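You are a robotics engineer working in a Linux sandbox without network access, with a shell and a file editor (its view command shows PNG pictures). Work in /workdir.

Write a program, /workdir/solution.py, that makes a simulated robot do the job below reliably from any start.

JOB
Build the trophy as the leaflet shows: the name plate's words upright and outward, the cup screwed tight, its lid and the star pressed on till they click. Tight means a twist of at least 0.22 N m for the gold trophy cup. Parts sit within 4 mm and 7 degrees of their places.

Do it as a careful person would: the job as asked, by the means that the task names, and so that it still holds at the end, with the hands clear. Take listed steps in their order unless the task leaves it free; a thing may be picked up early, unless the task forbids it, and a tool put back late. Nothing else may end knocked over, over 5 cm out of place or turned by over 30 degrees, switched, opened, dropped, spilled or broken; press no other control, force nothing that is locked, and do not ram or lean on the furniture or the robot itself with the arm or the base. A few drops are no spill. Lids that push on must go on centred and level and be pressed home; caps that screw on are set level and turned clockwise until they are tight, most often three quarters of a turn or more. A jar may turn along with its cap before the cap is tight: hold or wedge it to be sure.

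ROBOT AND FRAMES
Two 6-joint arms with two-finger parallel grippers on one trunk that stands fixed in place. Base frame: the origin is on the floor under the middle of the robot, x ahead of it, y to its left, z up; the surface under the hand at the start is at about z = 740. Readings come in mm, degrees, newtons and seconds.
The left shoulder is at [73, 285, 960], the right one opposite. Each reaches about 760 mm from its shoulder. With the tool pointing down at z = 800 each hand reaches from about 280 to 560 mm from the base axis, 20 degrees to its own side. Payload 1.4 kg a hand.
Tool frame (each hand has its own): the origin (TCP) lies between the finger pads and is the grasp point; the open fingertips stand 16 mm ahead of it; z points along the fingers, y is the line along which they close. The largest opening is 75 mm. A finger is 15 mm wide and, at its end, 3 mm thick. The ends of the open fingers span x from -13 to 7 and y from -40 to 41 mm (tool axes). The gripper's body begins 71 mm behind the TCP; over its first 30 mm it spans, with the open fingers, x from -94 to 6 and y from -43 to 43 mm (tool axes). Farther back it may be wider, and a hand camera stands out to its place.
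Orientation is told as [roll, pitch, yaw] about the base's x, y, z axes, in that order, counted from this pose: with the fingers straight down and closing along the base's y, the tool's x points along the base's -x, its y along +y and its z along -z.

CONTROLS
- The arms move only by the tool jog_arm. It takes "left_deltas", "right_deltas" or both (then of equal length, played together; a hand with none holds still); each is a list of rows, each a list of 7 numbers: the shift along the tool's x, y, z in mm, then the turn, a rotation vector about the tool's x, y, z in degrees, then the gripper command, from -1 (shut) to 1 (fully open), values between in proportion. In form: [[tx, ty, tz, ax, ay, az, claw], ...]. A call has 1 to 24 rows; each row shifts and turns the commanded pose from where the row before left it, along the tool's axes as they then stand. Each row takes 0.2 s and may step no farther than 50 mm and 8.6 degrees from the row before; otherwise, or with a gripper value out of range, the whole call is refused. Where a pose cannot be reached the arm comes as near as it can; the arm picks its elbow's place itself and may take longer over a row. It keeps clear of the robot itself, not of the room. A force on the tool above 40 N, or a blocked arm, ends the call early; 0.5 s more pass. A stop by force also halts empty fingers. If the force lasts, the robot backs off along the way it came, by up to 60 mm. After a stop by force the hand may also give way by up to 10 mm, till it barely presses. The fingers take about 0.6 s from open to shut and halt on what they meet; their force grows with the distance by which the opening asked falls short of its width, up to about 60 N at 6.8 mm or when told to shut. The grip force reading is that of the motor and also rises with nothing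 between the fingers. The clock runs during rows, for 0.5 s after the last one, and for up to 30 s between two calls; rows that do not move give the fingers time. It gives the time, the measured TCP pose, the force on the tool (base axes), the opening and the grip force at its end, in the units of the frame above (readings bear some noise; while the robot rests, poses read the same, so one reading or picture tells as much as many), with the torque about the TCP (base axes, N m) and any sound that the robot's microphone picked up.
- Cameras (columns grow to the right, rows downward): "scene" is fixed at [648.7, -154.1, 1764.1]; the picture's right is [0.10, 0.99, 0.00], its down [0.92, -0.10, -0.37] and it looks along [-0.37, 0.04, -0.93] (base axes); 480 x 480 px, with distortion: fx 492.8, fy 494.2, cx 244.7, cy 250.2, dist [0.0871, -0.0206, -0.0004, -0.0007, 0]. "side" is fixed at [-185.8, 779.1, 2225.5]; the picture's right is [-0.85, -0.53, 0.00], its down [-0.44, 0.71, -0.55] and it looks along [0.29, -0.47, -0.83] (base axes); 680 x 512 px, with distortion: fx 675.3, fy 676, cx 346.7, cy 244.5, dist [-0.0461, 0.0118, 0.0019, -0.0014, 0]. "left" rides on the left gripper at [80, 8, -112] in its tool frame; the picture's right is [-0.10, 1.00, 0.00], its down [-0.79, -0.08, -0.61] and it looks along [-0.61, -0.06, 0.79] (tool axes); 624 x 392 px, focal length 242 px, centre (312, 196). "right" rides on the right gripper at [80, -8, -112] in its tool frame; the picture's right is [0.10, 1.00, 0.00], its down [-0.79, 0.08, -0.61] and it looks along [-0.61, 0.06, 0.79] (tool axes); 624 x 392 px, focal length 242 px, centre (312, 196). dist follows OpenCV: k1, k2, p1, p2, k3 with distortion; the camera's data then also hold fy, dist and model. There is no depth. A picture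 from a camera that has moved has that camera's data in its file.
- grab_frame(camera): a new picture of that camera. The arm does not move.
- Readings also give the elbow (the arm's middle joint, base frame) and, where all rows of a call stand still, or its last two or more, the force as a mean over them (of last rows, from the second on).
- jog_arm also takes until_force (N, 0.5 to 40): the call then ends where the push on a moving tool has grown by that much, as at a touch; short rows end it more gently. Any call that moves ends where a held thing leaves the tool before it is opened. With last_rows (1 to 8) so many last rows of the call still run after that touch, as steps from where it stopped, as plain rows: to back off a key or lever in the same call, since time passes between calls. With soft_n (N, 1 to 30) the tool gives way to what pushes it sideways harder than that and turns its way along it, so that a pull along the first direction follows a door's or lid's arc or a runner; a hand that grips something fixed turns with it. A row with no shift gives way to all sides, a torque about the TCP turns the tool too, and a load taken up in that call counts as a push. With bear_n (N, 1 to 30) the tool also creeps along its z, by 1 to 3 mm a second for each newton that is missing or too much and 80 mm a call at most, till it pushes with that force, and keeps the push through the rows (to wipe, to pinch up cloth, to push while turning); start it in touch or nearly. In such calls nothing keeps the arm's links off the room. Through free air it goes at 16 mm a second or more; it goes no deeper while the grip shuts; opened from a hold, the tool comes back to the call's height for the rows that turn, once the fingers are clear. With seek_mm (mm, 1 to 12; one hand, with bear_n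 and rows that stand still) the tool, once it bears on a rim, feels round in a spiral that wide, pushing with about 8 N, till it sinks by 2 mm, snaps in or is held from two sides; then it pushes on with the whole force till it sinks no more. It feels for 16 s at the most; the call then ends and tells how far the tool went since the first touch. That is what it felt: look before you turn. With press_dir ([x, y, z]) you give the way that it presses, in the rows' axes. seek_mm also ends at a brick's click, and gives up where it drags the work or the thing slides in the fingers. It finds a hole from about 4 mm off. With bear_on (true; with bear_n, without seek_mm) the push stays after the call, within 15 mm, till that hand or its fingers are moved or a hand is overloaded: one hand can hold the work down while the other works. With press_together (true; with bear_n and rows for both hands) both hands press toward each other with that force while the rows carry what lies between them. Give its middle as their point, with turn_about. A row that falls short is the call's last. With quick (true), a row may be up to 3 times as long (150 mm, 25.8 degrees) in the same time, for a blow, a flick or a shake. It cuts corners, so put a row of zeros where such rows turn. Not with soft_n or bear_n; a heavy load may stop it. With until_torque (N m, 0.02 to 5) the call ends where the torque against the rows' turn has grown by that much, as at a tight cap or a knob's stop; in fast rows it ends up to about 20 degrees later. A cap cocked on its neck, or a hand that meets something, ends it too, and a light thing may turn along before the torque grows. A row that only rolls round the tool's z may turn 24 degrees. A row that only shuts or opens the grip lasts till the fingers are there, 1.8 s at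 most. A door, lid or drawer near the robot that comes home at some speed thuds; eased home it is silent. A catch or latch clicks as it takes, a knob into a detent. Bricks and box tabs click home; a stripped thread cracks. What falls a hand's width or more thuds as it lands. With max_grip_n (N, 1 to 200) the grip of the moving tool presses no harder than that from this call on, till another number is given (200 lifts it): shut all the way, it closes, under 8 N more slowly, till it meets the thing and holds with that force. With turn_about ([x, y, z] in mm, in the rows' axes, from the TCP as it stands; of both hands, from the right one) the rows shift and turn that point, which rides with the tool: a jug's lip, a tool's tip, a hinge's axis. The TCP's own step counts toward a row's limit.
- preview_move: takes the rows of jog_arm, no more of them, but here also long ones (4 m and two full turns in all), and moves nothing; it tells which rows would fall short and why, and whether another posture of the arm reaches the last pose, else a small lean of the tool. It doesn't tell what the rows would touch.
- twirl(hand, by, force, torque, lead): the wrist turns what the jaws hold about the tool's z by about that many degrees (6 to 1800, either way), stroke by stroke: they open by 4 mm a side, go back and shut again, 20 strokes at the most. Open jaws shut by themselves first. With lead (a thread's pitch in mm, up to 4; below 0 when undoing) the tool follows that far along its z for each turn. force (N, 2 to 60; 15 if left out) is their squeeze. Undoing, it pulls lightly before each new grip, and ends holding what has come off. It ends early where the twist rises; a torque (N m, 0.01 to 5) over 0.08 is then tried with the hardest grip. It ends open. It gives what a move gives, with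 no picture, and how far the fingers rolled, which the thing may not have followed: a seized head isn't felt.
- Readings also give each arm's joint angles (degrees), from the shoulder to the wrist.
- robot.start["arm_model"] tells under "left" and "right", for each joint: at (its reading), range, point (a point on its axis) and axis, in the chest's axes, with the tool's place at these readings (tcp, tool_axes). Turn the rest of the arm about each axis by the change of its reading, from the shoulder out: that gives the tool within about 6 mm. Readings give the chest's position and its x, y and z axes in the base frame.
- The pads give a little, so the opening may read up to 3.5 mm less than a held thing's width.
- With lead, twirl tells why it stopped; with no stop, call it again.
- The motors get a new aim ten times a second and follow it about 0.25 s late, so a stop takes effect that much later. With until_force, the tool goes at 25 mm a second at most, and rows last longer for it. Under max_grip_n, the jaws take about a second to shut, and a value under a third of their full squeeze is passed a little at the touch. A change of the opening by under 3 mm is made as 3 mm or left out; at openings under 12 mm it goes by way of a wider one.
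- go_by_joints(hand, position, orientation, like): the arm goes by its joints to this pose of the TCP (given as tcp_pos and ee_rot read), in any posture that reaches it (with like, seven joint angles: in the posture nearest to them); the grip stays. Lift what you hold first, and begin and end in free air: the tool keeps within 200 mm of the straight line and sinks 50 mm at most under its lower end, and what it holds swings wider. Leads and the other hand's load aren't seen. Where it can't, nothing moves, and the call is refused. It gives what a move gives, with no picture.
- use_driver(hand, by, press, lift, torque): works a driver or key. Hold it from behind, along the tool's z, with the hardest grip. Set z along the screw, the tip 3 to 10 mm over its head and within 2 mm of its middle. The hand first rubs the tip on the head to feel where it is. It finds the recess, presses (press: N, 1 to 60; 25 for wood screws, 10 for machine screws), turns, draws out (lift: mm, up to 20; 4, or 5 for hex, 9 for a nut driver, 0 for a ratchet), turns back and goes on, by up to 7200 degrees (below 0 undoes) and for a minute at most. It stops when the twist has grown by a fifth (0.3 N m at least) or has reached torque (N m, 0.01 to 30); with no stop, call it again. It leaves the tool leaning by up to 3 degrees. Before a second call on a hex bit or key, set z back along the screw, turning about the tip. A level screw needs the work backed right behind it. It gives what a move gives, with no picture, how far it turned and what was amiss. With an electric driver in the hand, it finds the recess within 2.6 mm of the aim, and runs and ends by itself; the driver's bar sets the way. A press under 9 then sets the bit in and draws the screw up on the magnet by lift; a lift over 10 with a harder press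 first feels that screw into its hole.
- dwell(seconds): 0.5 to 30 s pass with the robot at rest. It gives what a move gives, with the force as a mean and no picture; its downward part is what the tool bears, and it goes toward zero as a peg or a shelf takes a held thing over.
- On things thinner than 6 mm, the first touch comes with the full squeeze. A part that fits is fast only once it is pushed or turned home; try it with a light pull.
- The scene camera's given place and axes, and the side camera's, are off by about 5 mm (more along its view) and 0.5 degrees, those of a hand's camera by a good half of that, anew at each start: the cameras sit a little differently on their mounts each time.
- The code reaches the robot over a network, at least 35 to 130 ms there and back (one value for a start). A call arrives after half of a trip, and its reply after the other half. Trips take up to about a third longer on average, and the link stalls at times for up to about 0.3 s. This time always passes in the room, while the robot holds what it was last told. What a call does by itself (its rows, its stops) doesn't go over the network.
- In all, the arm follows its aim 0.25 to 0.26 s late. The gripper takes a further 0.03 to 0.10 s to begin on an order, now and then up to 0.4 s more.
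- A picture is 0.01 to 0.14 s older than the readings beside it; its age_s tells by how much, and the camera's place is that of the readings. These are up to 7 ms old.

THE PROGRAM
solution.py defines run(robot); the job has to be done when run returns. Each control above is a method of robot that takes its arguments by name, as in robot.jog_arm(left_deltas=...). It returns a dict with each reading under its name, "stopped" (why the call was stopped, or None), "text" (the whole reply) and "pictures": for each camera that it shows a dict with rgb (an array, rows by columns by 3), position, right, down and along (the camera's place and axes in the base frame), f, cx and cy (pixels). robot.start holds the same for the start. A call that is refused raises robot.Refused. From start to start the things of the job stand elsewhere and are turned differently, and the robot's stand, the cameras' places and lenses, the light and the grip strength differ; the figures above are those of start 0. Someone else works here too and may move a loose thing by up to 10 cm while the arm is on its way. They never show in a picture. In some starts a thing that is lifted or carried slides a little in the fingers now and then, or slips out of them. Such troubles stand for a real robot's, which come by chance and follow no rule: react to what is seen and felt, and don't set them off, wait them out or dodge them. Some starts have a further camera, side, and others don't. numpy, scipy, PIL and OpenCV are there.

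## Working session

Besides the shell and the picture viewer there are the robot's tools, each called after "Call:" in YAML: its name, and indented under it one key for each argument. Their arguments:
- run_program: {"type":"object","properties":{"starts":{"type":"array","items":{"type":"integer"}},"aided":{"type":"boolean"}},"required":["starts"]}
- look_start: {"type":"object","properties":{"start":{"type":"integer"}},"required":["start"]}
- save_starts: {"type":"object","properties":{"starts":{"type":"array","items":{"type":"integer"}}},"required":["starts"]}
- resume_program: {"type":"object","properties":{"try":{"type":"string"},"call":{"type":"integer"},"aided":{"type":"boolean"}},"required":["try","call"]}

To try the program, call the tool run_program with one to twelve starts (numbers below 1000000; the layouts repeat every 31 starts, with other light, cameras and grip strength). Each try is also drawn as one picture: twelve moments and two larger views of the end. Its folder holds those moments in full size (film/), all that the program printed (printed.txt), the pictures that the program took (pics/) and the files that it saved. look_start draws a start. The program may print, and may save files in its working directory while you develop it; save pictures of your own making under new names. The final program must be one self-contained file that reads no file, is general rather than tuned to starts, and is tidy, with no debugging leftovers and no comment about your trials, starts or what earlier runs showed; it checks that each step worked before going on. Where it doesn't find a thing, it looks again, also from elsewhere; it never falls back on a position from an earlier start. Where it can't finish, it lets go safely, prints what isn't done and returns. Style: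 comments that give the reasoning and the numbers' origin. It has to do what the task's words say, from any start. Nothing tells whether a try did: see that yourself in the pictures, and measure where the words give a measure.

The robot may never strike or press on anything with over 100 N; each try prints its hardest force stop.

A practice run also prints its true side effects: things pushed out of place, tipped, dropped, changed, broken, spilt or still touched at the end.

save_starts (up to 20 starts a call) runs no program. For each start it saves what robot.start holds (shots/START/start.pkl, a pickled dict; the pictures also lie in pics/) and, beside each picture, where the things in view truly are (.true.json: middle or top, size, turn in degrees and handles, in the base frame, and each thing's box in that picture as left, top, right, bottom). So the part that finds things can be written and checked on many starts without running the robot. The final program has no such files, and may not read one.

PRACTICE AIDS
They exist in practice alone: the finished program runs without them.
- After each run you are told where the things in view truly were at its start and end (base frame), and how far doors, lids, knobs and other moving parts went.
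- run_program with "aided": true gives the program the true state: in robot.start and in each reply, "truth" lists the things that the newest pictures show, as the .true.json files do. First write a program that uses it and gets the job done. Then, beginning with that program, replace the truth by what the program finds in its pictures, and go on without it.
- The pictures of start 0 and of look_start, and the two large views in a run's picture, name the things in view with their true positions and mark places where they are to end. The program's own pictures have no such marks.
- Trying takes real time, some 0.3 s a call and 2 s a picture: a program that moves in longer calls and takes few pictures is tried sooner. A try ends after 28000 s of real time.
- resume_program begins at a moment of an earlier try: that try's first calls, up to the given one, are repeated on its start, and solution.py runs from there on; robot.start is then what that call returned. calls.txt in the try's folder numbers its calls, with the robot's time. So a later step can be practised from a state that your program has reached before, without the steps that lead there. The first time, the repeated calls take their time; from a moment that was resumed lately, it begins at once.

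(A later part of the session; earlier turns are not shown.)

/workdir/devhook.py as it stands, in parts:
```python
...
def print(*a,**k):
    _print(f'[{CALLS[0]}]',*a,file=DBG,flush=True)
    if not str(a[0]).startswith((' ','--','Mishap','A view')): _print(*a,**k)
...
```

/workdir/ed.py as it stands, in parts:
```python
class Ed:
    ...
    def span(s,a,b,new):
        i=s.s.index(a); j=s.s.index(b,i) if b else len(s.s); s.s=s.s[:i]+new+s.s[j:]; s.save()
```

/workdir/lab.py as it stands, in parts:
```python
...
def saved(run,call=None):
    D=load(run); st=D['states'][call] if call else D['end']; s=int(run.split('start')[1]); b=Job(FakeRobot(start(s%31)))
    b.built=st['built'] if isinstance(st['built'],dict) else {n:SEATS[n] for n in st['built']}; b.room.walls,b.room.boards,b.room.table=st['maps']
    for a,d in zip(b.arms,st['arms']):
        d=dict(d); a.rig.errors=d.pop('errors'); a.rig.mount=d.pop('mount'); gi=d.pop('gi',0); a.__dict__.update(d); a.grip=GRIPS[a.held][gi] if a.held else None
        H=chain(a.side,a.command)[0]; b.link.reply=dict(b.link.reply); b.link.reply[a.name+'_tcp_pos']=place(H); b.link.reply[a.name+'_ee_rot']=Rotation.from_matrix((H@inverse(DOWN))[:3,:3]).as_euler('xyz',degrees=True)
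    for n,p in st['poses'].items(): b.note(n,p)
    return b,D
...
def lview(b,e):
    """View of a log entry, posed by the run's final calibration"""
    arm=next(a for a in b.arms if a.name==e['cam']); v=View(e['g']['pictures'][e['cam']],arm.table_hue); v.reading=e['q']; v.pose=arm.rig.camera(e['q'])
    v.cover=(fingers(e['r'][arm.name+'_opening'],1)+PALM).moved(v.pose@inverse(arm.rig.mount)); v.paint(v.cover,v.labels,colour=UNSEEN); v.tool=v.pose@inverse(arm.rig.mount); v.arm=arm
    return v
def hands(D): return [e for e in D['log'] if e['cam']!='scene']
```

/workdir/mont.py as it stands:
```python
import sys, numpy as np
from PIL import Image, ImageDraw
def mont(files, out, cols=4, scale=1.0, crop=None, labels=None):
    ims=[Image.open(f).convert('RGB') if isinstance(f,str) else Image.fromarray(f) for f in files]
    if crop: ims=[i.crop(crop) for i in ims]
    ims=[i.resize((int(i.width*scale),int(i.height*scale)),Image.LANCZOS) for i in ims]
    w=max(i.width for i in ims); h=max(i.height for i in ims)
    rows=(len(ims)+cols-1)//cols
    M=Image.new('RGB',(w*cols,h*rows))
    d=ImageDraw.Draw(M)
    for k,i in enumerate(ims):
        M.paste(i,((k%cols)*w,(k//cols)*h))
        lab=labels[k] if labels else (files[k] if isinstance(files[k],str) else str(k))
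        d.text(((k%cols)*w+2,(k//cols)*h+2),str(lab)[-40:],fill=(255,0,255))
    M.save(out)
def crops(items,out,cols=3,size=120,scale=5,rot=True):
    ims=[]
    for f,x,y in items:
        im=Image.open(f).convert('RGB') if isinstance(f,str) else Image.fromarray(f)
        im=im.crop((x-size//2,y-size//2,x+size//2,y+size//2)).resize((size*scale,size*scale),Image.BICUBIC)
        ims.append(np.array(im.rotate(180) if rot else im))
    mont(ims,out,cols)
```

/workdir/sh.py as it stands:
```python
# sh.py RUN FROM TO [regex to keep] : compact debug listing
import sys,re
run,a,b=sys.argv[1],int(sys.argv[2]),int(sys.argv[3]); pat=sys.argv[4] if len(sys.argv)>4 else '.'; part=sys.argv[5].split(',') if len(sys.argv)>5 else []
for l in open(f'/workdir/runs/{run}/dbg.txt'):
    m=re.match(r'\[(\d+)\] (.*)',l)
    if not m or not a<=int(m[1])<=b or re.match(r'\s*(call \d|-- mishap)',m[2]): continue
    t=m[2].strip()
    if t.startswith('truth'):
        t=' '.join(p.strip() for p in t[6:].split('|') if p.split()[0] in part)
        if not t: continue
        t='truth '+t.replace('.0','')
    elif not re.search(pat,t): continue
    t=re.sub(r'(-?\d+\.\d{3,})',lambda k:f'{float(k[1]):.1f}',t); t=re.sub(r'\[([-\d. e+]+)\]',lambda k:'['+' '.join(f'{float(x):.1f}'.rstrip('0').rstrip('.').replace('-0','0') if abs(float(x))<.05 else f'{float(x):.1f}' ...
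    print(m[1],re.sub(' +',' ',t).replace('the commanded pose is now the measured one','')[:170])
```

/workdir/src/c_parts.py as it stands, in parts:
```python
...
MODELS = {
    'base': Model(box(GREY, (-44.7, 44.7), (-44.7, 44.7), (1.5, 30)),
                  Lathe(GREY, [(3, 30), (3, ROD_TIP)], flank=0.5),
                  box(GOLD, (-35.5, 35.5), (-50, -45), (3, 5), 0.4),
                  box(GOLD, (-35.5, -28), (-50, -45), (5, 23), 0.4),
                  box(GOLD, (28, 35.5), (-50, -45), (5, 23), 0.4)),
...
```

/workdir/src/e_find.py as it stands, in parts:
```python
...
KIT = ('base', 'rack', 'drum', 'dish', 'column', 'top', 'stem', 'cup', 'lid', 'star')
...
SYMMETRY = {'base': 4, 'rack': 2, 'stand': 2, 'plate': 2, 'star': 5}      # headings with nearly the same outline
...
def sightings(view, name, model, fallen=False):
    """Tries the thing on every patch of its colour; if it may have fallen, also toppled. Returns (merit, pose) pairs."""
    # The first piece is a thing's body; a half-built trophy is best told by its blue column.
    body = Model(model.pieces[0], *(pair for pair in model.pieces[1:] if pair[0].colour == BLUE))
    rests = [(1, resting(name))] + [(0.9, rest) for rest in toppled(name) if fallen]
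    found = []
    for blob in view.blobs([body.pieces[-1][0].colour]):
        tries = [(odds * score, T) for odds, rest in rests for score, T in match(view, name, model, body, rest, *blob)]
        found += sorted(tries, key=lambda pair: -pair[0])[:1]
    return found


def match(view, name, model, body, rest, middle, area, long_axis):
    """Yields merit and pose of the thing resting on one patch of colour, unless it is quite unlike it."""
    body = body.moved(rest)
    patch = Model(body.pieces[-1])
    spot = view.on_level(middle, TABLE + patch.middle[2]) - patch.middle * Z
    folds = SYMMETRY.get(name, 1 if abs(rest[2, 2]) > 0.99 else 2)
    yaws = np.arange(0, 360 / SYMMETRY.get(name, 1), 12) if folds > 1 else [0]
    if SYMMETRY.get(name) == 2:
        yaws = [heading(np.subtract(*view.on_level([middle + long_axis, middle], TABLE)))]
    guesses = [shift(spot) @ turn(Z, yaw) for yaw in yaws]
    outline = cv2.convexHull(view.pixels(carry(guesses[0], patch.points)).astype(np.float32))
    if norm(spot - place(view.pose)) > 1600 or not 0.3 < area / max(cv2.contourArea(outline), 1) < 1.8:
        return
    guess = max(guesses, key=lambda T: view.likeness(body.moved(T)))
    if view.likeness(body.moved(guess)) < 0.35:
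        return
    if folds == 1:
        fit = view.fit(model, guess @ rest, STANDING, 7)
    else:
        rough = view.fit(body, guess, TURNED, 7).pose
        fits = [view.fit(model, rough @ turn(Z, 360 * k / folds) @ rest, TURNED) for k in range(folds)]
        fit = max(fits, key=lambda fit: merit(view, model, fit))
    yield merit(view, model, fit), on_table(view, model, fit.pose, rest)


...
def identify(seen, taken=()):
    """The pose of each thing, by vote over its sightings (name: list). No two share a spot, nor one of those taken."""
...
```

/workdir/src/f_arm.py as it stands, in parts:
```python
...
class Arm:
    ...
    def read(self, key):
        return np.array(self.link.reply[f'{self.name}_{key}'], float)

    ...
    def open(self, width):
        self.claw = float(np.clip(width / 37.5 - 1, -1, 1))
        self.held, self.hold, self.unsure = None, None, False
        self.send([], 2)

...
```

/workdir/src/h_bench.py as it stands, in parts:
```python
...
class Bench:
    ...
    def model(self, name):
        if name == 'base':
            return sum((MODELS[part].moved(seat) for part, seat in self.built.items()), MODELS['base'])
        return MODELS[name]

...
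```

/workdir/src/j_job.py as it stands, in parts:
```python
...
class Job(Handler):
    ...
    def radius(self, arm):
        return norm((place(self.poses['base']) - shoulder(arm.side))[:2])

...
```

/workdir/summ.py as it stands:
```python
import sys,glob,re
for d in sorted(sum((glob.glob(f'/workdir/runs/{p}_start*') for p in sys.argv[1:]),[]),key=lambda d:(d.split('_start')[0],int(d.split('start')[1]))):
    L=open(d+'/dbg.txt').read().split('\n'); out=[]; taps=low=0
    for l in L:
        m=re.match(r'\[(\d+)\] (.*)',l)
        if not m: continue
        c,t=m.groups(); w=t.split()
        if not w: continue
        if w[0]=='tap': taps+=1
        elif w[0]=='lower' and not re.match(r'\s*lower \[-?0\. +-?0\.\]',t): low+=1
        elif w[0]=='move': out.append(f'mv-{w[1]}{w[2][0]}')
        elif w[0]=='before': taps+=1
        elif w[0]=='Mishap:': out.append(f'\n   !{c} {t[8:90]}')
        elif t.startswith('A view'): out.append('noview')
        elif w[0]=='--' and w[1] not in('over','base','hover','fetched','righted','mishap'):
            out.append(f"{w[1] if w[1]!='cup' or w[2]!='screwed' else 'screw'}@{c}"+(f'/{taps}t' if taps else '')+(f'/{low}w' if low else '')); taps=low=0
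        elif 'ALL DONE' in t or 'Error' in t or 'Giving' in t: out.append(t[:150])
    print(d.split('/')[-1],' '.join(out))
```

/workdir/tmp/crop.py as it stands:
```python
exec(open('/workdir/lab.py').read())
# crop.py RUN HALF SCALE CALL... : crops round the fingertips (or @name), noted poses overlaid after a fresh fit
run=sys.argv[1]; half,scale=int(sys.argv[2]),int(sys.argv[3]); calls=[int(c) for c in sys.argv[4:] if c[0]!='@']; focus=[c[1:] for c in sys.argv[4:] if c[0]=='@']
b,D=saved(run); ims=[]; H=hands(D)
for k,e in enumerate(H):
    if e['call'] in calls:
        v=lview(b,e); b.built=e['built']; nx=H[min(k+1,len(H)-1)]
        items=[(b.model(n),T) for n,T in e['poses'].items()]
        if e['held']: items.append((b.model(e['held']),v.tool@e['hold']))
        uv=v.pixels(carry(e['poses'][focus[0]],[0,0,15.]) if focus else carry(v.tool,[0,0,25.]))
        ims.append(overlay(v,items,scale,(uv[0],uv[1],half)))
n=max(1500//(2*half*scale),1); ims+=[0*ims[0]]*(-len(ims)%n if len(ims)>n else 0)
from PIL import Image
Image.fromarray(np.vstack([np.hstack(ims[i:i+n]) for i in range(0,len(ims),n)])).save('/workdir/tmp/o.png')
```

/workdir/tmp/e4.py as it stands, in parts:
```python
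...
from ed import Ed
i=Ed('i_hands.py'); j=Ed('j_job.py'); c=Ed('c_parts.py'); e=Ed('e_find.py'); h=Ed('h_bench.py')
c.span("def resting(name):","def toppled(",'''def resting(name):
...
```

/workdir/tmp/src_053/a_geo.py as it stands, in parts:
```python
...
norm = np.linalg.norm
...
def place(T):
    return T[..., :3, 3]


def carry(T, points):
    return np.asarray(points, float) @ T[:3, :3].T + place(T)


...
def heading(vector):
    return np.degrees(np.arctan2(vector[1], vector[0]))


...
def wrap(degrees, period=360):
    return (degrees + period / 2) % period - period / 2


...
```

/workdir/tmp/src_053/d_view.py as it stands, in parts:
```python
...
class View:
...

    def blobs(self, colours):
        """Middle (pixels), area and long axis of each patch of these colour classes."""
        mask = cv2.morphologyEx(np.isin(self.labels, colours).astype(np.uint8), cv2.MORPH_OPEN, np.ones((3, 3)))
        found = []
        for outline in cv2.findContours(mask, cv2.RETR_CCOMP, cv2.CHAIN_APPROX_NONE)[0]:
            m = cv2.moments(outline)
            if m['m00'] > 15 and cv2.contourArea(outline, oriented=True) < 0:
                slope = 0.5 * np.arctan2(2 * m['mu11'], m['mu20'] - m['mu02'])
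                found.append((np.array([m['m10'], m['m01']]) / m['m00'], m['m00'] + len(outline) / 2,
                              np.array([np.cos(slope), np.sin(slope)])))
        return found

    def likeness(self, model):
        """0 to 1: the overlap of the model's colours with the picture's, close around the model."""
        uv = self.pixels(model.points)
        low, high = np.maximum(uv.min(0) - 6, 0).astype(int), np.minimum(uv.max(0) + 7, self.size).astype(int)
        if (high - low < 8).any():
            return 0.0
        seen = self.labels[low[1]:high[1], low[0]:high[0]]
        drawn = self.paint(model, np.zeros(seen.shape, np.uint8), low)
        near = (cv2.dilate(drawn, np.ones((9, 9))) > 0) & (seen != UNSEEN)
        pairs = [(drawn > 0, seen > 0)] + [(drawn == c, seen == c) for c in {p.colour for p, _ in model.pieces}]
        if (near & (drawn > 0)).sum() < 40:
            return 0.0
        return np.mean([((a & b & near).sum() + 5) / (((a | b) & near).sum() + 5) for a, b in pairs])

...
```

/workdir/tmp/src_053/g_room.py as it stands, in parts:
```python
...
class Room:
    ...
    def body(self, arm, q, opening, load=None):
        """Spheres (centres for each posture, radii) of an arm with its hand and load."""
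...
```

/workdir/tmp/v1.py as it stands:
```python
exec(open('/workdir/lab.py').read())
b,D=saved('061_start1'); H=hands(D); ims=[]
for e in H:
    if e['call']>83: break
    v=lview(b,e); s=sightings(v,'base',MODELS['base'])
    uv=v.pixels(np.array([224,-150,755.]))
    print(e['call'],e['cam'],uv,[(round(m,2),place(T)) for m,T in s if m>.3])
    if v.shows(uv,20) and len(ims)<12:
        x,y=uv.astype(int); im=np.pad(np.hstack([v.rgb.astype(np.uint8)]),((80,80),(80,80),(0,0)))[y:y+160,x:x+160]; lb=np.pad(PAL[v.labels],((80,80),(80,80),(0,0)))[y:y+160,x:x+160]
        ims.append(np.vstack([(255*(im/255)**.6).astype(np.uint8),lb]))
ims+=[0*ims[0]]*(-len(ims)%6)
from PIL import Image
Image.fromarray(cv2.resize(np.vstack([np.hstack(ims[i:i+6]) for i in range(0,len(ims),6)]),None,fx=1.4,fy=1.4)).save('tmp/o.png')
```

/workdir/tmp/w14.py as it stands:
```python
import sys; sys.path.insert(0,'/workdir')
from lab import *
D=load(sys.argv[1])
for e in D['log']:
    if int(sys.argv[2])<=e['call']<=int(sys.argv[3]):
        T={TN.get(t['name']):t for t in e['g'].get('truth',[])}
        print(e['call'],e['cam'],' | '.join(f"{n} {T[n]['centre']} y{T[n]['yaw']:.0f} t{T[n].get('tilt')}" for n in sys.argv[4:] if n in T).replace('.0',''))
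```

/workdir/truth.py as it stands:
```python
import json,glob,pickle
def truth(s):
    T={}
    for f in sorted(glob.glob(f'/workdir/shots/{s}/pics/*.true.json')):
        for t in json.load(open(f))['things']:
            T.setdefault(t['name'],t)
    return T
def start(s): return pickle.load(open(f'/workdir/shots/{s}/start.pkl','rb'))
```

```bash
cd /workdir && cp -r src tmp/src_061 && cat > tmp/e1.py <<'E'
from ed import Ed
e=Ed('d_view.py')
e.span("    def blobs(self, colours):","    def likeness",'''    def blobs(self, colours, neck=0):
        """Middle (pixels), area and long axis of each patch of these colour classes, cut at necks of that radius."""
        mask = cv2.morphologyEx(np.isin(self.labels, colours).astype(np.uint8), cv2.MORPH_OPEN, np.ones((3, 3)))
        cores = (cv2.distanceTransform(mask, cv2.DIST_L2, 5) > neck).astype(np.uint8)
        found = []
        for outline in cv2.findContours(cores, cv2.RETR_CCOMP, cv2.CHAIN_APPROX_NONE)[0]:
            m = cv2.moments(outline)
            if m['m00'] > 15 and cv2.contourArea(outline, oriented=True) < 0:
                slope = 0.5 * np.arctan2(2 * m['mu11'], m['mu20'] - m['mu02'])
                area = m['m00'] + len(outline) * (neck + 0.5) + np.pi * neck ** 2
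                found.append((np.array([m['m10'], m['m01']]) / m['m00'], area, np.array([np.cos(slope), np.sin(slope)])))
        return found

''')
e=Ed('e_find.py')
e.span("    found = []\n    for blob in view.blobs([body","def match",'''    # A patch may run into a neighbour's, the robot's shelf or a deep shadow, so patches are also cut at their necks.
    blobs = [blob for neck in (0, 6, 12, 20) for blob in view.blobs([body.pieces[-1][0].colour], neck)]
    blobs = [(middle, area, axis) for k, (middle, area, axis) in enumerate(blobs)
             if not any(norm(middle - other) < 0.1 * area ** 0.5 and size < 1.3 * area for other, size, _ in blobs[:k])]
    tries = [(odds * score, T) for blob in blobs for odds, rest in rests
             for score, T in match(view, name, model, body, rest, *blob)]
    found = []
    for score, T in sorted(tries, key=lambda pair: -pair[0]):
        if all(norm(carry(T, model.middle) - carry(other, model.middle)) > 25 for _, other in found):
            found.append((score, T))
    return found


''')
E
PYTHONPATH=. python tmp/e1.py && python tmp/v1.py | cut -c1-220
```

```text
9 left [231.59 196.03] []
11 left [ 74.15 133.27] [(np.float64(0.39), array([ 202.42, -149.61,  740.  ])), (np.float64(0.36), array([692.55, -20.9 , 740.  ])), (np.float64(0.35), array([618.59, -88.69, 740.  ]))]
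13 left [243.52 255.57] [(np.float64(0.32), array([665.16,  -4.06, 740.  ]))]
15 left [243.24 102.55] []
17 left [150.64  43.39] [(np.float64(0.68), array([ 228.93, -146.64,  740.  ])), (np.float64(0.56), array([ 669.1 , -785.79,  740.  ])), (np.float64(0.36), array([ 658.81, -112.93,  740.  ])), (np.float64(0.31), array([ 
19 left [161.63  84.35] [(np.float64(0.32), array([ 631.53, -284.22,  740.  ]))]
21 left [254.48 156.14] [(np.float64(0.62), array([710.62, 470.38, 740.  ]))]
23 left [302.58 138.39] [(np.float64(0.77), array([ 229.57, -148.05,  740.  ])), (np.float64(0.3), array([ 618.49, -171.68,  740.  ]))]
25 left [291.03  45.88] [(np.float64(0.75), array([ 228.84, -147.22,  740.  ])), (np.float64(0.4), array([ 736.24, -623.53,  740.  ]))]
28 left [274.71 264.43] [(np.float64(0.45), array([ 739.1 , -629.32,  740.  ])), (np.float64(0.34), array([ 630.48, -202.81,  740.  ]))]
30 left [206.99  73.27] [(np.float64(0.64), array([ 229.1, -146.3,  740. ])), (np.float64(0.44), array([ 734.04, -617.6 ,  740.  ])), (np.float64(0.39), array([634.94, -97.02, 740.  ])), (np.float64(0.36), array([ 631.24
33 right [348.45  48.68] [(np.float64(0.76), array([ 228.24, -148.98,  740.  ])), (np.float64(0.44), array([ 636.11, -290.54,  740.  ])), (np.float64(0.34), array([585.67, -76.  , 740.  ])), (np.float64(0.31), array([102
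35 right [ 255.8  -121.69] [(np.float64(0.36), array([627.8 , -82.15, 740.  ]))]
37 right [225.06  77.11] [(np.float64(0.67), array([ 228.97, -147.86,  740.  ])), (np.float64(0.38), array([ 718.81, -635.81,  740.  ]))]
39 right [ 352.78 -242.95] [(np.float64(0.38), array([672.72, 449.86, 740.  ])), (np.float64(0.31), array([ 624.48, -194.63,  740.  ]))]
41 right [ 588.39 -874.49] [(np.float64(0.36), array([739.44,  28.57, 740.  ]))]
43 right [ 441.56 -158.12] [(np.float64(0.43), array([639.74, 556.64, 740.  ])), (np.float64(0.4), array([631.96, -67.86, 740.  ])), (np.float64(0.37), array([739.44, -64.86, 740.  ]))]
45 right [454.07 126.32] [(np.float64(0.73), array([ 227.  , -147.05,  740.  ])), (np.float64(0.36), array([ 710.12, -372.56,  740.  ]))]
47 right [ 529.36 -139.13] [(np.float64(0.45), array([ 632.74, -180.4 ,  740.  ])), (np.float64(0.41), array([686.18, 842.  , 740.  ])), (np.float64(0.4), array([ 738.84, -390.47,  740.  ])), (np.float64(0.37), array([61
49 right [504.25 184.41] [(np.float64(0.56), array([ 225.75, -146.64,  740.  ]))]
52 right [93.25 62.06] [(np.float64(0.48), array([ 226.2 , -150.97,  740.  ])), (np.float64(0.43), array([629.58, -82.67, 740.  ])), (np.float64(0.37), array([690.09, 460.7 , 740.  ]))]
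54 right [ 394.03 -199.92] [(np.float64(0.41), array([ 635.96, -185.1 ,  740.  ]))]
57 left [179.25 166.49] [(np.float64(0.42), array([623.94, -93.65, 740.  ])), (np.float64(0.38), array([ 222.  , -146.23,  740.  ]))]
59 left [-68.94   8.61] [(np.float64(0.48), array([861.78,  86.35, 740.  ])), (np.float64(0.47), array([ 773.71, -104.26,  740.  ])), (np.float64(0.33), array([ 596.1 , -285.96,  740.  ])), (np.float64(0.32), array([695.
61 left [265.04 113.71] [(np.float64(0.66), array([ 229.99, -147.14,  740.  ]))]
64 right [323.77 -13.03] [(np.float64(0.34), array([ 648.32, -185.43,  740.  ])), (np.float64(0.3), array([ 254.7 , -124.05,  740.  ]))]
66 right [ 208.35 -360.99] [(np.float64(0.41), array([366.63, 571.92, 740.  ])), (np.float64(0.41), array([634.88, -72.19, 740.  ]))]
68 right [ 492.64 -290.69] [(np.float64(0.42), array([631.45, -80.76, 740.  ]))]
71 left [-137.68  -16.57] [(np.float64(0.37), array([ 656.21, -371.98,  740.  ])), (np.float64(0.34), array([ 625.13, -212.23,  740.  ]))]
73 left [399.34 189.77] [(np.float64(0.55), array([ 635.45, -205.25,  740.  ]))]
75 left [  7.99 -49.31] [(np.float64(0.39), array([ 641.36, -100.07,  740.  ])), (np.float64(0.32), array([ 628.69, -198.55,  740.  ]))]
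79 right [165.41 -65.34] [(np.float64(0.38), array([721.13, 484.02, 740.  ]))]
81 right [480.49 -27.91] [(np.float64(0.41), array([ 624.77, -287.17,  740.  ])), (np.float64(0.39), array([ 616.8 , -248.49,  740.  ]))]
83 right [  8239529.82 -69123931.89] [(np.float64(0.4), array([690.83, 511.01, 740.  ]))]
```

```bash
cd /workdir && cat > tmp/v2.py <<'E'
exec(open('/workdir/lab.py').read())
for d in sys.argv[1:]:
    run=d.split('/')[-1]
    try: b,D=saved(run)
    except Exception as x: print(run,repr(x)); continue
    H=[e for e in hands(D) if e['call']<=55]; vs=[lview(b,e) for e in H]; t=time.process_time()
    seen={n:sum((sightings(v,n,MODELS[n]) for v in vs),[]) for n in KIT}; P=identify(seen); t=time.process_time()-t
    ref=D['states'][min(D['states'])]['poses']; out=[]
    for n in KIT:
        R=ref.get('stand' if n=='rack' else n)
        if n not in P: out.append(f'{n}:MISSING'); continue
        mid=lambda T:carry(T,MODELS[n].middle)[:2]
        good=sum(s**4 for s,T in seen[n] if s>.5 and norm(mid(T)-mid(P[n]))<25)
        others=[T for s,T in seen[n] if s>.5 and all(norm(mid(T)-carry(U,MODELS[k].middle)[:2])>25 for k,U in P.items())]
        bad=max([sum(s**4 for s,T in seen[n] if s>.5 and norm(mid(T)-mid(U))<25) for U in others],default=0)
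        flag='' if R is not None and norm(place(R)-place(P[n]))<12 and (n not in SYMMETRY or abs(wrap((heading(R[:3,0])-heading(P[n][:3,0]))*(2 if n=='rack' else 1)))<12) else '!!'
        if flag or good<2 or bad>.25: out.append(f'{n}:{good:.1f}/{bad:.1f}{flag}')
    print(run,round(t),' '.join(out),flush=True)
E
(python tmp/v2.py runs/061_start* runs/048_start* > tmp/a.txt 2>&1 &  python tmp/v2.py runs/050_start* runs/051_start* > tmp/b.txt 2>&1; wait); cat tmp/a.txt tmp/b.txt
```

```text
061_start0 25 rack:2.5/0.6 drum:11.0/0.3 star:1.2/0.0
061_start1 28 base:2.0/0.1!! dish:5.3/0.3 top:8.7/0.5 cup:6.4/0.4 lid:7.6/0.7
061_start12 27 drum:8.0/0.3 dish:11.6/0.3 cup:5.0/0.4 lid:5.8/0.4 star:1.3/0.0
061_start13 26 rack:3.3/1.2 drum:10.0/0.5 dish:10.9/0.4 top:8.2/0.5 stem:11.8/0.4 lid:8.3/0.5
061_start15 24 rack:4.4/0.7 drum:10.0/0.4 dish:4.6/0.4 top:2.6/0.4 lid:7.0/1.8
061_start26 25 rack:2.3/1.2 drum:9.5/0.5 dish:6.4/0.5 top:6.9/0.4 cup:10.2/0.3 lid:11.6/1.3
061_start28 31 rack:2.8/0.6 drum:7.4/0.3 dish:13.8/0.3 top:6.1/0.3 cup:5.6/0.5 lid:6.5/0.6
061_start29 26 rack:3.7/1.9 drum:13.1/0.3 dish:12.1/0.7 cup:13.6/0.7 lid:6.8/1.1
061_start30 21 top:7.4/0.3 lid:4.9/0.3
061_start7 28 rack:3.6/0.6 drum:9.9/0.4 top:3.6/0.7 cup:8.9/0.6 lid:12.5/0.5
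048_start10 24 drum:15.2/0.5 top:4.2/0.5 cup:8.2/0.6 lid:8.7/0.5
048_start11 32 rack:2.9/1.1 dish:10.5/0.3 cup:7.6/0.3 lid:11.3/0.6
048_start12 26 dish:11.8/0.3 cup:5.0/0.6 lid:6.1/0.4 star:1.3/0.0
048_start13 25 rack:3.2/0.4 drum:9.0/0.4 dish:10.8/0.4 top:8.3/0.5 lid:8.4/0.4
048_start14 32 base:3.9/0.4 rack:3.0/0.9 drum:7.2/0.5 dish:7.0/0.4 top:9.9/0.4 stem:15.0/0.3 cup:6.2/0.9 lid:12.9/0.5
048_start15 25 rack:4.3/1.8 drum:10.1/0.4 dish:4.8/0.4 top:2.7/0.3 lid:7.6/0.3
048_start16 27 rack:3.6/0.6 drum:11.0/0.3 dish:4.8/0.3 cup:7.5/0.3 lid:12.3/0.9
048_start7 28 drum:9.9/0.4 dish:8.7/0.3 top:3.6/0.8 cup:9.3/0.6 lid:12.6/0.4
048_start8 26 drum:9.0/0.5 dish:5.6/0.5 top:3.6/0.3 cup:8.1/0.3 lid:8.0/1.1
048_start9 25 rack:3.5/0.7 drum:10.4/0.3 dish:9.1/0.5 top:4.1/0.4 lid:7.6/0.6
050_start17 23 base:4.1/0.3 rack:1.8/0.0
050_start18 27 base:4.3/0.8 lid:5.9/0.7 star:0.9/0.0
050_start19 25 rack:3.0/0.4 drum:8.4/0.4 top:9.5/0.4
050_start20 28 rack:2.8/1.2 dish:4.3/0.3 top:5.2/0.3 lid:5.8/0.5
050_start21 29 base:6.7/0.3 rack:4.4/0.5 drum:10.6/0.5 dish:7.1/0.7 top:5.5/0.7 cup:4.0/0.4 lid:10.7/0.4
050_start22 25 dish:10.2/0.4 cup:6.7/0.7 lid:7.8/0.4
050_start23 28 rack:3.7/0.8 dish:7.7/0.6 lid:5.3/1.2
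050_start24 26 rack:4.1/1.7 drum:9.7/0.3 dish:11.8/0.3 top:6.2/0.3 cup:6.4/0.8 lid:9.6/0.3
050_start25 26 dish:9.3/0.4 top:7.4/0.3 cup:6.3/0.5 lid:6.2/0.3
050_start26 24 drum:9.3/0.5 dish:6.3/0.5 top:6.9/0.3 cup:10.0/0.3 lid:11.3/1.3
051_start12 26 rack:2.5/0.3 cup:5.0/0.6 lid:5.9/0.4 star:1.3/0.0
051_start13 24 rack:2.9/1.0 drum:9.0/0.4 dish:11.1/0.3 top:8.2/0.6 stem:11.8/0.4 cup:7.1/0.3 lid:8.4/0.5
051_start15 25 drum:10.1/0.6 dish:4.7/0.5 top:2.5/0.3 lid:7.6/0.3
051_start16 26 rack:3.7/0.9 dish:4.8/0.3 cup:7.5/0.3 lid:12.4/0.9
051_start17 23 base:4.2/0.3 rack:1.7/0.0 top:8.7/0.4
051_start21 28 base:6.6/0.3 drum:10.4/0.5 dish:7.2/0.6 top:5.6/0.7 cup:3.9/0.4 lid:10.5/0.4
051_start25 28 dish:9.2/0.3 top:7.4/0.3 cup:6.3/0.5 lid:5.6/0.4
051_start26 25 drum:9.1/0.4 dish:6.9/0.4 top:6.9/0.4 cup:10.0/0.3 lid:11.6/1.3
051_start7 28 drum:9.8/0.3 dish:8.6/0.3 top:3.7/0.7 stem:12.5/0.5 cup:8.7/0.6 lid:12.4/0.6
051_start9 24 rack:3.5/0.7 drum:10.4/0.3 dish:9.2/0.4 top:4.5/0.3 lid:7.7/0.6
```

```bash
cd /workdir && python sh.py 061_start28 195 370 | cut -c1-190 | head -130
```

```text
197 hold column 0.71 [0 0 0] [0 0 0] 38.5
197 sight base 0.72 0.73 [0.3 0.1 0.6] [0 0.1 0.1]
197 -- over column call 197 clock 337.3 cpu 43
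199 hold column 0.71 [0.5 0 -0.3] [0 0.2 0] 38.5
199 sight base 0.7 0.77 [-0.9 0.9 1] [-0.1 0 1.8]
203 tap [3.6 3.5] [3.3 3.9 4.1] [9.5 -1.8 1.2] [-1.4 -0.9 7.5]
207 tap [-2.6 2.3] [-2.2 2 4.4] [-0.8 -0.9 1.4] [-1.5 0.1 3.5]
211 tap [-2.2 2.9] [-3.1 3.8 5.2] [-0.3 0.5 1.6] [-1 0.1 4.7]
213 tap [-1.8 2.7] [-1.5 2.1 5.5] [0.3 0.3 1.4] [-1.4 2 4.5]
217 tap [-1.6 2.1] [-1.8 2.8 5.5] [1.2 -0.2 0.9] [-1.4 -0.1 2.8]
219 tap [-2.3 1.9] [-1.8 1.7 5.9] [0.3 -0.5 0.9] [0.1 0 4.6]
222 tap [-1.4 3.6] [-1.5 3.3 6] [1.6 1.6 1.4] [-0.8 0.2 4.3]
225 tap [-3.3 1.3] [-3 0.9 6.1] [0.6 -2.2 0.9] [-1.4 0.5 4.1]
229 tap [-1.7 2.9] [-1.3 2.3 6.6] [3.6 -0.5 1] [-2.8 0.8 5.4]
232 tap [-3.4 1.9] [-3.3 1.9 4.9] [-0.6 -2.7 1.6] [0.3 0.6 4.9]
235 tap [-2.6 2.6] [-2.2 2.3 6.3] [0.4 -1.1 0.7] [-0.2 0.2 2.8]
239 tap [-1.8 3] [-0.6 2 5.7] [2.9 -2.9 0.8] [-1 -0.2 3.4]
243 tap [-6.2 5] [-6.9 5.6 5] [-2 0.9 1.3] [0.7 0.6 4.6]
247 tap [-3.1 6.2] [-3.2 5.8 5.4] [0 5.3 1.2] [-1.7 0.2 6]
251 tap [-2.9 5.2] [-2.9 6.2 5.1] [1.4 2.6 1.5] [0.1 0.6 2.4]
254 tap [-5.8 1.5] [-6.3 2.2 5.9] [-3.7 -1 1.5] [-0.3 3.2 3.3]
257 tap [-4.8 1.3] [-4.4 0.7 5.9] [-1.6 -2.8 1.4] [-1.8 1.1 3.5]
261 tap [-1.3 3.7] [-0.8 3.4 5.9] [1.8 0.8 1.2] [-1.4 0.5 4.5]
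265 tap [-1.5 1.9] [-1.4 1.7 6.1] [2.3 -1.5 0.9] [-0.6 1.8 4.1]
267 tap [-4.7 5.7] [-4.8 5.7 6.1] [-0.7 1.5 1] [-0.3 0.5 3.7]
271 tap [-4.6 2] [-4.8 2.4 5.7] [-1.4 -2.1 1.2] [-0.9 2.4 3.5]
275 tap [-6 5.4] [-6.2 5.8 5.3] [-2.6 1 1.1] [-0.8 -0.1 4.3]
278 tap [-3.7 2.7] [-3.9 2.8 5] [0.4 -2 1.1] [-0.9 0.6 3.2]
281 tap [-4.6 6.9] [-4.9 6.9 6] [-0.2 3.2 1.1] [-0.4 0.5 3.6]
284 tap [-1.1 4.8] [-0.6 4.3 5.4] [4.2 -0.3 1.4] [-1.3 1.6 4]
288 tap [-2 4.3] [-2.3 5.2 6.2] [2.1 1.8 0.9] [-0.7 1 4.4]
291 tap [-2.2 3.3] [-1.7 2.9 6.3] [0.7 0.3 0.8] [-1.2 1.9 3.6]
295 tap [-1.6 3] [-1.7 3.1 5] [1.8 -0.9 1] [-1.4 0.8 2.7]
297 tap [-4.7 2.4] [-4.4 2 6.1] [-2.7 -1.1 1.2] [-1.1 1.5 4.8]
299 tap [-3.9 2.4] [-4.1 2.2 6.8] [-0.7 -2.1 1.1] [-1.5 2.2 4.1]
302 tap [-5.4 6.4] [-5.7 6.5 5.7] [-0.8 3.3 1] [-1.1 0.3 4.8]
304 tap [-0.6 4.4] [-0.7 4.1 5.9] [5.4 -0.2 1.4] [-1.5 1.5 3.8]
307 tap [-6.8 6.2] [-6.5 5.9 4.8] [-3 3 1.1] [-0.9 1.4 3.6]
307 Mishap: the column does not go in.
307 thread>find_hole
318 sight base 0.82 0.79 [1.4 0.4 1.4] [-0.1 0.1 -0.6]
318 sight top 0.0 0.0 [0 0 0] [0 0 0]
318 sight top 0.0 0.0 [0 0 0] [0 0 0]
318 sight stem 0.86 0.89 [1.5 1.6 0.1] [0 0 0]
318 sight cup 0.0 0.0 [0 0 0] [0 0 0]
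318 sight cup 0.0 0.0 [0 0 0] [0 0 0]
318 sight lid 0.0 0.0 [0 0 0] [0 0 0]
318 sight lid 0.0 0.0 [0 0 0] [0 0 0]
318 sight star 0.83 0.78 [2.2 0.1 -0.1] [0 0 -0.1]
318 sight stand 0.97 0.77 [-0.1 1 0.4] [0 0 -0.2]
320 sight top 0.0 0.0 [0 0 0] [0 0 0]
320 sight top 0.0 0.0 [0 0 0] [0 0 0]
320 sight cup 0.0 0.0 [0 0 0] [0 0 0]
320 sight cup 0.0 0.0 [0 0 0] [0 0 0]
320 sight lid 0.0 0.0 [0 0 0] [0 0 0]
320 sight lid 0.0 0.0 [0 0 0] [0 0 0]
322 sight top 0.0 0.0 [0 0 0] [0 0 0]
322 sight top 0.0 0.0 [0 0 0] [0 0 0]
322 sight cup 0.93 0.95 [-3.3 1.9 2.2] [0 0 0]
322 sight lid 0.0 0.0 [0 0 0] [0 0 0]
322 sight lid 0.0 0.0 [0 0 0] [0 0 0]
322 stock ['top', 'lid'] {}
324 sight top 0.87 0.92 [-1.1 1.6 0.4] [0 0 0]
324 sight lid 0.92 0.92 [-1.1 1.6 0.4] [0 0 0]
324 move column left 1.3 [320 400 740] 60.0 25.8
327 hold column 0.66 [1.6 0.9 -0.2] [0 4.5 0] 38.2
332 sight column 0.69 0.78 [-0.1 -1.1 2.3] [0 0.1 0]
332 bring column left 0.2 10 309
335 sight column 0.7 0.77 [0.4 0.8 1.4] [0.1 0.1 0]
342 shut column 38.2 [-0.1 0 0.5] [0 0 0]
344 hold column 0.72 [-0.3 0.6 -0.1] [-0.3 0.6 0.1] 38.2
347 hold column 0.75 [0 0 0] [-0.1 0 0] 38.2
347 sight base 0.71 0.78 [-1.2 -0.3 1.4] [0 0.1 0.2]
352 hold column 0.73 [0.1 0 0] [-0.1 0 0] 38.2
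352 sight base 0.71 0.77 [0.1 -0.1 1.6] [0 0.1 0]
352 -- over column call 352 clock 549.4 cpu 48
354 hold column 0.68 [0.7 -0.2 -0.4] [0 0.3 0] 38.2
354 sight base 0.71 0.77 [-0.3 0.1 1.6] [0 0.2 0]
357 tap [3.6 3.5] [3.8 3.3 4.1] [4.6 3.1 0.5] [-0.1 -0.3 3.4]
361 tap [-0.4 0.1] [-0.4 0.2 3.9] [-0.1 0.3 -3.2] [0.1 -0.3 0.5]
362 deeper [0.3 -0.2 -5.8] [-0.3 -0.1 0.4]
363 lower [0 0] 8 [0.8 -0.7 -7.5] [0.4 -0.8 2.1]
366 sight base 0.76 0.7 [0.2 -0.5 1.6] [0 0.2 0.2]
366 seated column 0.74 0.77 67 0.65 [-0.3 -0.3 1.4]
366 -- column put on call 366 clock 568.5 cpu 49
366 bring top left 0.4 15 308
369 sight top 0.89 0.87 [0.1 0.9 3.2] [0 0 0]
```

```bash
cd /workdir && python sh.py 061_start28 179 199 | cut -c1-190; python sh.py 061_start12 215 270 | cut -c1-190;  python sh.py 061_start12 361 450 'hold|move|bring|tap|shut|other' | cut -c1-190; python tmp/crop.py 061_start28 75 3 189 192 197 199 327 354 @base; python tmp/w14.py 061_start28 179 370 column dish base
```

```text
179 sight base 0.8 0.65 [0.4 -0.3 1.2] [-0.1 0.1 0]
179 seated dish 0.85 0.8 72 0.84 [-0.4 -0.5 3]
179 -- dish put on call 179 clock 312.0 cpu 42
179 bring column left 1.0 25 308
182 sight column 0.74 0.79 [-2.5 2.1 0] [0 0 0]
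189 shut column 38.5 [1.9 -1.3 2.2] [-0.5 -0.6 0.2]
191 hold column 0.77 [-1.2 -0.2 0.5] [0 0.4 0] 38.5
194 hold column 0.71 [-0.1 0.1 0.1] [-0.1 -0.1 0] 38.5
194 sight base 0.71 0.72 [0.6 -0.8 0.4] [0 0.1 -1.6]
197 hold column 0.71 [0 0 0] [0 0 0] 38.5
197 sight base 0.72 0.73 [0.3 0.1 0.6] [0 0.1 0.1]
197 -- over column call 197 clock 337.3 cpu 43
199 hold column 0.71 [0.5 0 -0.3] [0 0.2 0] 38.5
199 sight base 0.7 0.77 [-0.9 0.9 1] [-0.1 0 1.8]
218 sight column 0.79 0.81 [-0.2 3.4 4] [0 0 0]
225 shut column 38.9 [-0.7 -1.2 0.3] [-0.1 0.1 0.1]
227 hold column 0.7 [0.7 0.2 -1.2] [0 0.3 0] 38.9
230 hold column 0.76 [-0.1 0 -0.2] [-0.1 -0.2 0] 38.9
230 sight base 0.73 0.8 [1.6 0.5 0.4] [0.1 0.1 0.9]
235 hold column 0.76 [-0.2 0 0.3] [-0.1 0.1 0] 38.9
235 sight base 0.73 0.8 [0.3 0.2 -0.2] [0.1 0.1 -0.4]
235 -- over column call 235 clock 433.8 cpu 43
237 hold column 0.74 [0.8 0.3 -0.7] [-0.1 0.2 0] 38.9
237 sight base 0.65 0.75 [-1.1 -1.2 3.8] [0.1 0.1 0.5]
241 tap [-3.5 3.5] [-3.1 4.1 4.8] [-2.4 5.3 -0.4] [0.4 0.4 7.8]
244 tap [-0.2 -0.5] [0.3 0 3.7] [-0.6 -0.7 -0.7] [0 -0.2 5.6]
248 tap [0.3 0.1] [0.1 -0.2 3.9] [-1.3 -1.4 -0.7] [-0.4 0.1 6]
252 tap [0.8 0.9] [0.6 0.7 2.8] [1.2 1.1 -0.8] [-2.4 -1.9 7.4]
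256 tap [0.1 0.8] [0.1 0.8 4.1] [1.6 2.1 -1.7] [0.1 -0.6 4.9]
260 tap [-0.6 0.4] [0 1.1 2.7] [-0.8 0.6 -1.6] [-0.2 -0.9 9.5]
263 tap [0.8 -0.8] [1 -0.5 2.8] [0.9 0 -1.5] [-1.8 -0.7 6.3]
266 tap [1.1 -1.5] [0.9 -1.5 2.6] [2.7 -1.3 -0.8] [-2.5 0.1 9.6]
270 tap [-1.4 1.1] [-1.1 1.5 3.5] [-1.2 1.8 -0.8] [-1.4 -1.7 5.5]
361 tap [3.1 -2.6] [2.7 -3.1 2.8] [2.2 -2.5 -1.4] [-0.7 1.2 7.3]
377 move column right 0.4 [300 -400 740] -150.0 9.9
380 other 0.57 0.56 [0.2 -2.3 0] [5.3 0.2 9]
380 hold column 0.57 [0.2 2.1 0.9] [-0.1 3.2 0] 38.1
386 bring column right 0.2 10 250
396 shut column 38.6 [0 0.9 1.1] [0.1 0.1 0.1]
398 hold column 0.82 [0.6 -0.2 -1.7] [0.2 -0.4 0] 38.6
401 hold column 0.83 [0 0 -0.1] [0.1 -0.1 0] 38.6
404 hold column 0.82 [0 0 0] [0 0.1 0] 38.6
406 hold column 0.77 [0.4 0 -0.1] [0 0.4 0] 38.6
410 tap [-3.5 3.5] [-4.3 2.8 5.2] [-4.6 2.3 0.4] [-0.3 -0.4 6.6]
414 tap [0.5 0.5] [0.8 0.3 4.7] [-0.1 -1.4 -0.2] [-0.3 -1 9.9]
418 tap [0.5 1.4] [1 0.4 4.5] [0.3 0.1 -0.1] [-2 -0.7 5.9]
421 tap [-0.4 1.5] [-0.2 1.5 4.7] [-0.7 0.9 -1.1] [-0.2 -0.4 4.8]
425 tap [-0.7 0.7] [0.3 0.6 4] [-0.3 -0.2 -0.7] [0 -1.1 5.9]
429 tap [-1.4 0.4] [-1.2 0 4.9] [-1.1 -0.1 -1] [-0.3 -0.7 6.2]
432 tap [1.5 1.5] [1.3 1.3 3.7] [1.9 2.5 -0.2] [-1 -1.5 5.8]
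436 tap [1.4 -0.2] [2.3 -0.1 3.4] [1.5 -1 -0.4] [-1.8 -1.5 6.2]
440 tap [-1.1 -1.1] [-0.7 -0.8 3.7] [-2.2 -2.8 -0.1] [-0.8 -0.1 8.6]
443 tap [0.8 2.3] [0.1 1.6 4.5] [2.1 3.6 -1.9] [-0.4 0.1 0.1]
448 bring top right 0.0 0 252
179 left column [517, -40, 775] y-9 t0 | dish [273, 83, 794] y8 t0 | base [272, 85, 824] y-165 t0
182 left column [517, -40, 775] y-9 t0 | dish [273, 83, 794] y8 t0 | base [272, 85, 824] y-165 t0
191 left column [517, -39, 790] y-10 t0 | dish [273, 83, 794] y8 t0 | base [272, 85, 824] y-165 t0
194 left column [273, 82, 966] y-25 t1 | dish [273, 83, 794] y8 t0 | base [272, 85, 824] y-165 t0
197 left column [273, 82, 951] y-26 t0 | dish [273, 83, 794] y8 t0 | base [272, 85, 824] y-165 t0
199 left column [273, 83, 842] y-26 t0 | dish [273, 83, 794] y8 t0 | base [272, 85, 824] y-165 t0
308 scene column [268, 87, 835] y-29 t4 | dish [273, 82, 794] y5 t0 | base [272, 85, 824] y-165 t0
318 right column [303, 402, 1044] y40 t5 | dish [273, 82, 794] y5 t0 | base [272, 85, 824] y-165 t0
320 right column [303, 402, 1045] y40 t5 | dish [273, 82, 794] y5 t0 | base [272, 85, 824] y-165 t0
322 right column [303, 402, 1045] y40 t5 | dish [273, 82, 794] y5 t0 | base [272, 85, 824] y-165 t0
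324 right column [303, 402, 1045] y40 t5 | dish [273, 82, 794] y5 t0 | base [272, 85, 824] y-165 t0
327 left column [316, 398, 799] y48 t5 | dish [273, 82, 794] y5 t0 | base [272, 85, 824] y-165 t0
332 left column [315, 399, 775] y48 t0 | dish [273, 82, 794] y5 t0 | base [272, 85, 824] y-165 t0
335 left column [315, 399, 775] y48 t0 | dish [273, 82, 794] y5 t0 | base [272, 85, 824] y-165 t0
344 left column [315, 399, 795] y48 t0 | dish [273, 82, 794] y5 t0 | base [272, 85, 824] y-165 t0
347 left column [272, 84, 966] y-28 t0 | dish [273, 82, 794] y5 t0 | base [272, 85, 824] y-165 t0
352 left column [271, 83, 955] y-27 t0 | dish [273, 82, 794] y5 t0 | base [272, 85, 824] y-165 t0
354 left column [273, 82, 845] y-28 t0 | dish [273, 82, 794] y5 t0 | base [272, 85, 824] y-165 t0
366 left column [273, 83, 827] y-28 t0 | dish [273, 82, 794] y5 t0 | base [272, 85, 824] y-165 t0
369 left column [273, 83, 827] y-28 t0 | dish [273, 82, 794] y5 t0 | base [272, 85, 824] y-165 t0
```

View /workdir/tmp/o.png

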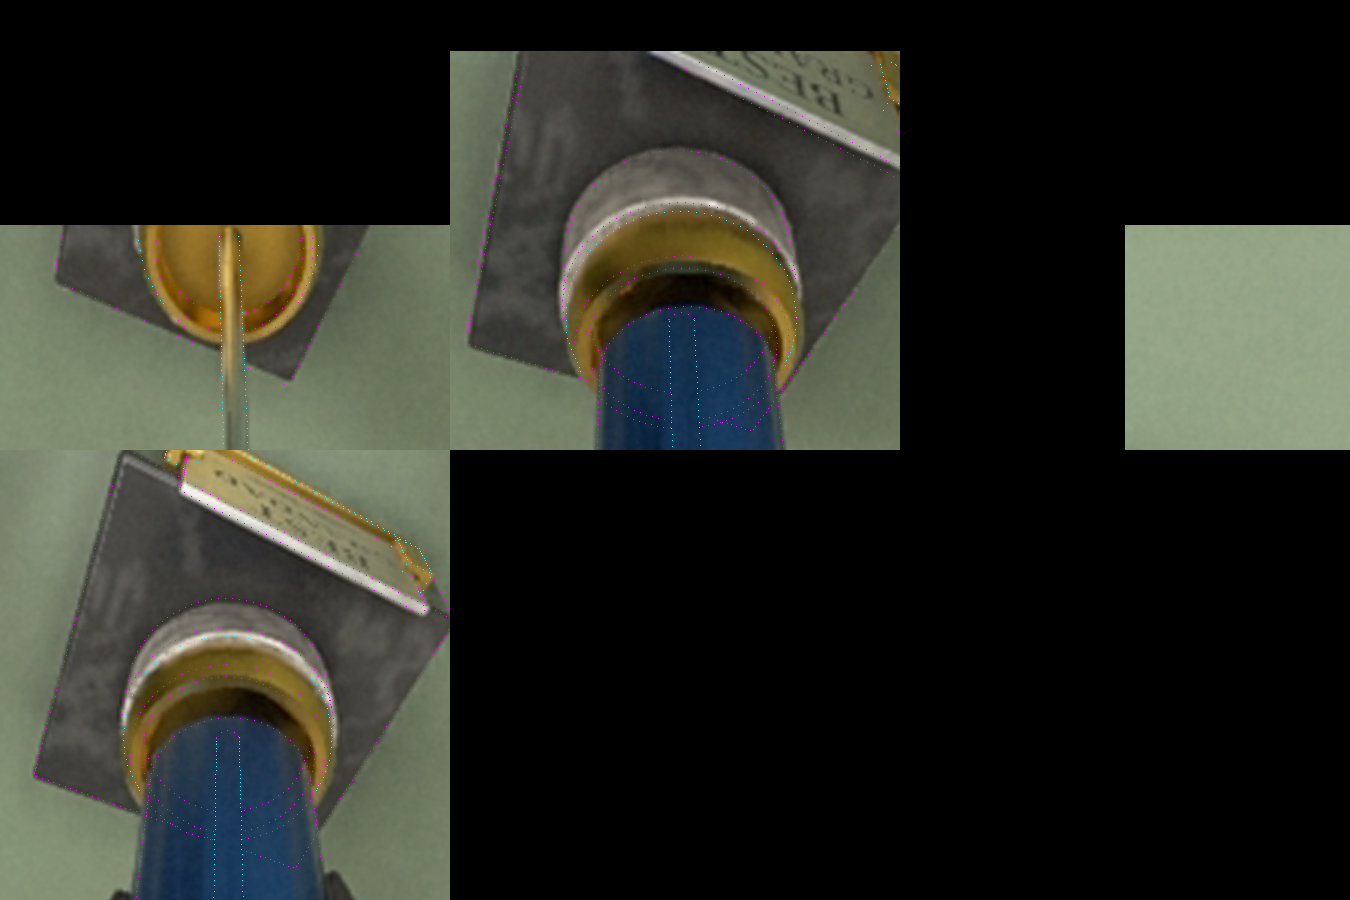

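```bash
cd /workdir && python summ.py 048 050 051 061 | tr '\n' ' ' | grep -oE '(drum|dish|column|top|stem|cup|lid|star)@[0-9]+/[0-9]+t' | sed -E 's/@[0-9]+\// /;s/t$//' | sort -k1,1 -k2,2n | awk '{a[$1]=a[$1]" "$2} END{for(k in a) print k":"a[k]}'; grep -n "dish\|column" src/c_parts.py; python tmp/w14.py 061_start12 225 450 column dish | head -30; grep -h "does not go in" runs/0{48,50,51,53,61}*/dbg.txt
```

```text
star: 2 2 2 2 2 2 2 2 2 2 2 2 3 3 3 3 3 3 4 4 4 4 8 10
column: 2 2 2 2 2 2 2 3 3 3 3 3 3 3 3 3 3 3 3 3 3 3 3 3 3 4 4 4 5 5 6 10 10 35 43
drum: 2 2 2 2 2 2 2 2 2 2 2 2 2 2 2 2 2 2 2 2 2 2 2 2 2 2 2 2 2 3 3 4 4 5 5 10 11
dish: 2 2 2 2 2 2 2 2 2 2 2 2 2 2 2 2 2 2 2 2 2 2 2 2 2 2 2 2 2 2 2 2 2 3 4 13 20
lid: 2 2 2 2 2 2 2 2 2 2 2 2 2 2 2 2 2 2 2 2 2 2 2 2 2 2 2 2 2 3 27 34
cup: 2 2 2 2 2 2 2 2 2 2 2 2 3 3 3 3 3 3 3 3 4 4 4 4 4 4 5 5 5 5 6 7 8 9
top: 2 2 2 2 2 2 2 2 2 2 2 2 2 2 2 2 2 2 2 2 2 2 2 2 2 2 2 3 3 3 4 4 6 6
stem: 2 2 2 2 2 2 2 2 2 2 2 2 2 2 2 2 2 2 2 2 2 2 2 2 2 2 2 2 3 3 3 3 5 7
32:    'dish': Model(Lathe(GOLD, [(26, 0), (26.8, 2), (26.8, 6), (24.6, 12)], through(2.3) + [(21.8, 2.31), (21.8, 12)],
34:    'column': Model(Lathe(BLUE, [(19.55, 0), (19.55, 70)], [(16.8, 0), (16.8, 70)], [(19.55, 70), (16.8, 70)])),
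52:# The tilts at which a part that has fallen can come to rest, by its outline. Drum and column are alike at both ends.
53:TILTS = {'drum': [90], 'dish': [180], 'column': [90], 'top': [180], 'stem': [99, 180], 'cup': [72, 180], 'lid': [134]}
227 right column [241, 61, 793] y99 t0 | dish [242, -125, 794] y-103 t0
230 right column [241, -123, 966] y68 t1 | dish [242, -125, 794] y-103 t0
235 right column [242, -124, 950] y69 t0 | dish [242, -125, 794] y-103 t0
237 right column [243, -125, 841] y69 t0 | dish [242, -125, 794] y-103 t0
362 scene column [244, -130, 836] y63 t9 | dish [243, -125, 794] y-101 t0
371 left column [315, -407, 1049] y-5 t6 | dish [243, -125, 794] y-101 t0
373 left column [315, -407, 1049] y-5 t6 | dish [243, -125, 794] y-101 t0
375 left column [315, -407, 1049] y-5 t6 | dish [243, -125, 794] y-101 t0
377 left column [315, -407, 1050] y-5 t6 | dish [243, -125, 794] y-101 t0
380 right column [297, -397, 800] y3 t10 | dish [243, -125, 794] y-101 t0
386 right column [286, -393, 775] y11 t0 | dish [243, -125, 794] y-101 t0
389 right column [286, -393, 775] y11 t0 | dish [243, -125, 794] y-101 t0
398 right column [286, -393, 796] y11 t0 | dish [243, -125, 794] y-101 t0
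401 right column [244, -123, 966] y86 t0 | dish [243, -125, 794] y-101 t0
404 right column [244, -124, 950] y86 t0 | dish [243, -125, 794] y-101 t0
406 right column [242, -125, 839] y86 t1 | dish [243, -125, 794] y-101 t0
448 right column [243, -125, 827] y88 t0 | dish [243, -125, 794] y-101 t0
[346] Mishap: the column does not go in.
[476] Mishap: the column does not go in.
[601] Mishap: the column does not go in.
[726] Mishap: the column does not go in.
[846] Mishap: the column does not go in.
[968] Mishap: the column does not go in.
[1094] Mishap: the column does not go in.
[779] Mishap: the lid does not go in.
[635] Mishap: the lid does not go in.
[745] Mishap: the star does not go in.
[361] Mishap: the column does not go in.
[307] Mishap: the column does not go in.grep: runs/053*/dbg.txt: No such file or directory
```

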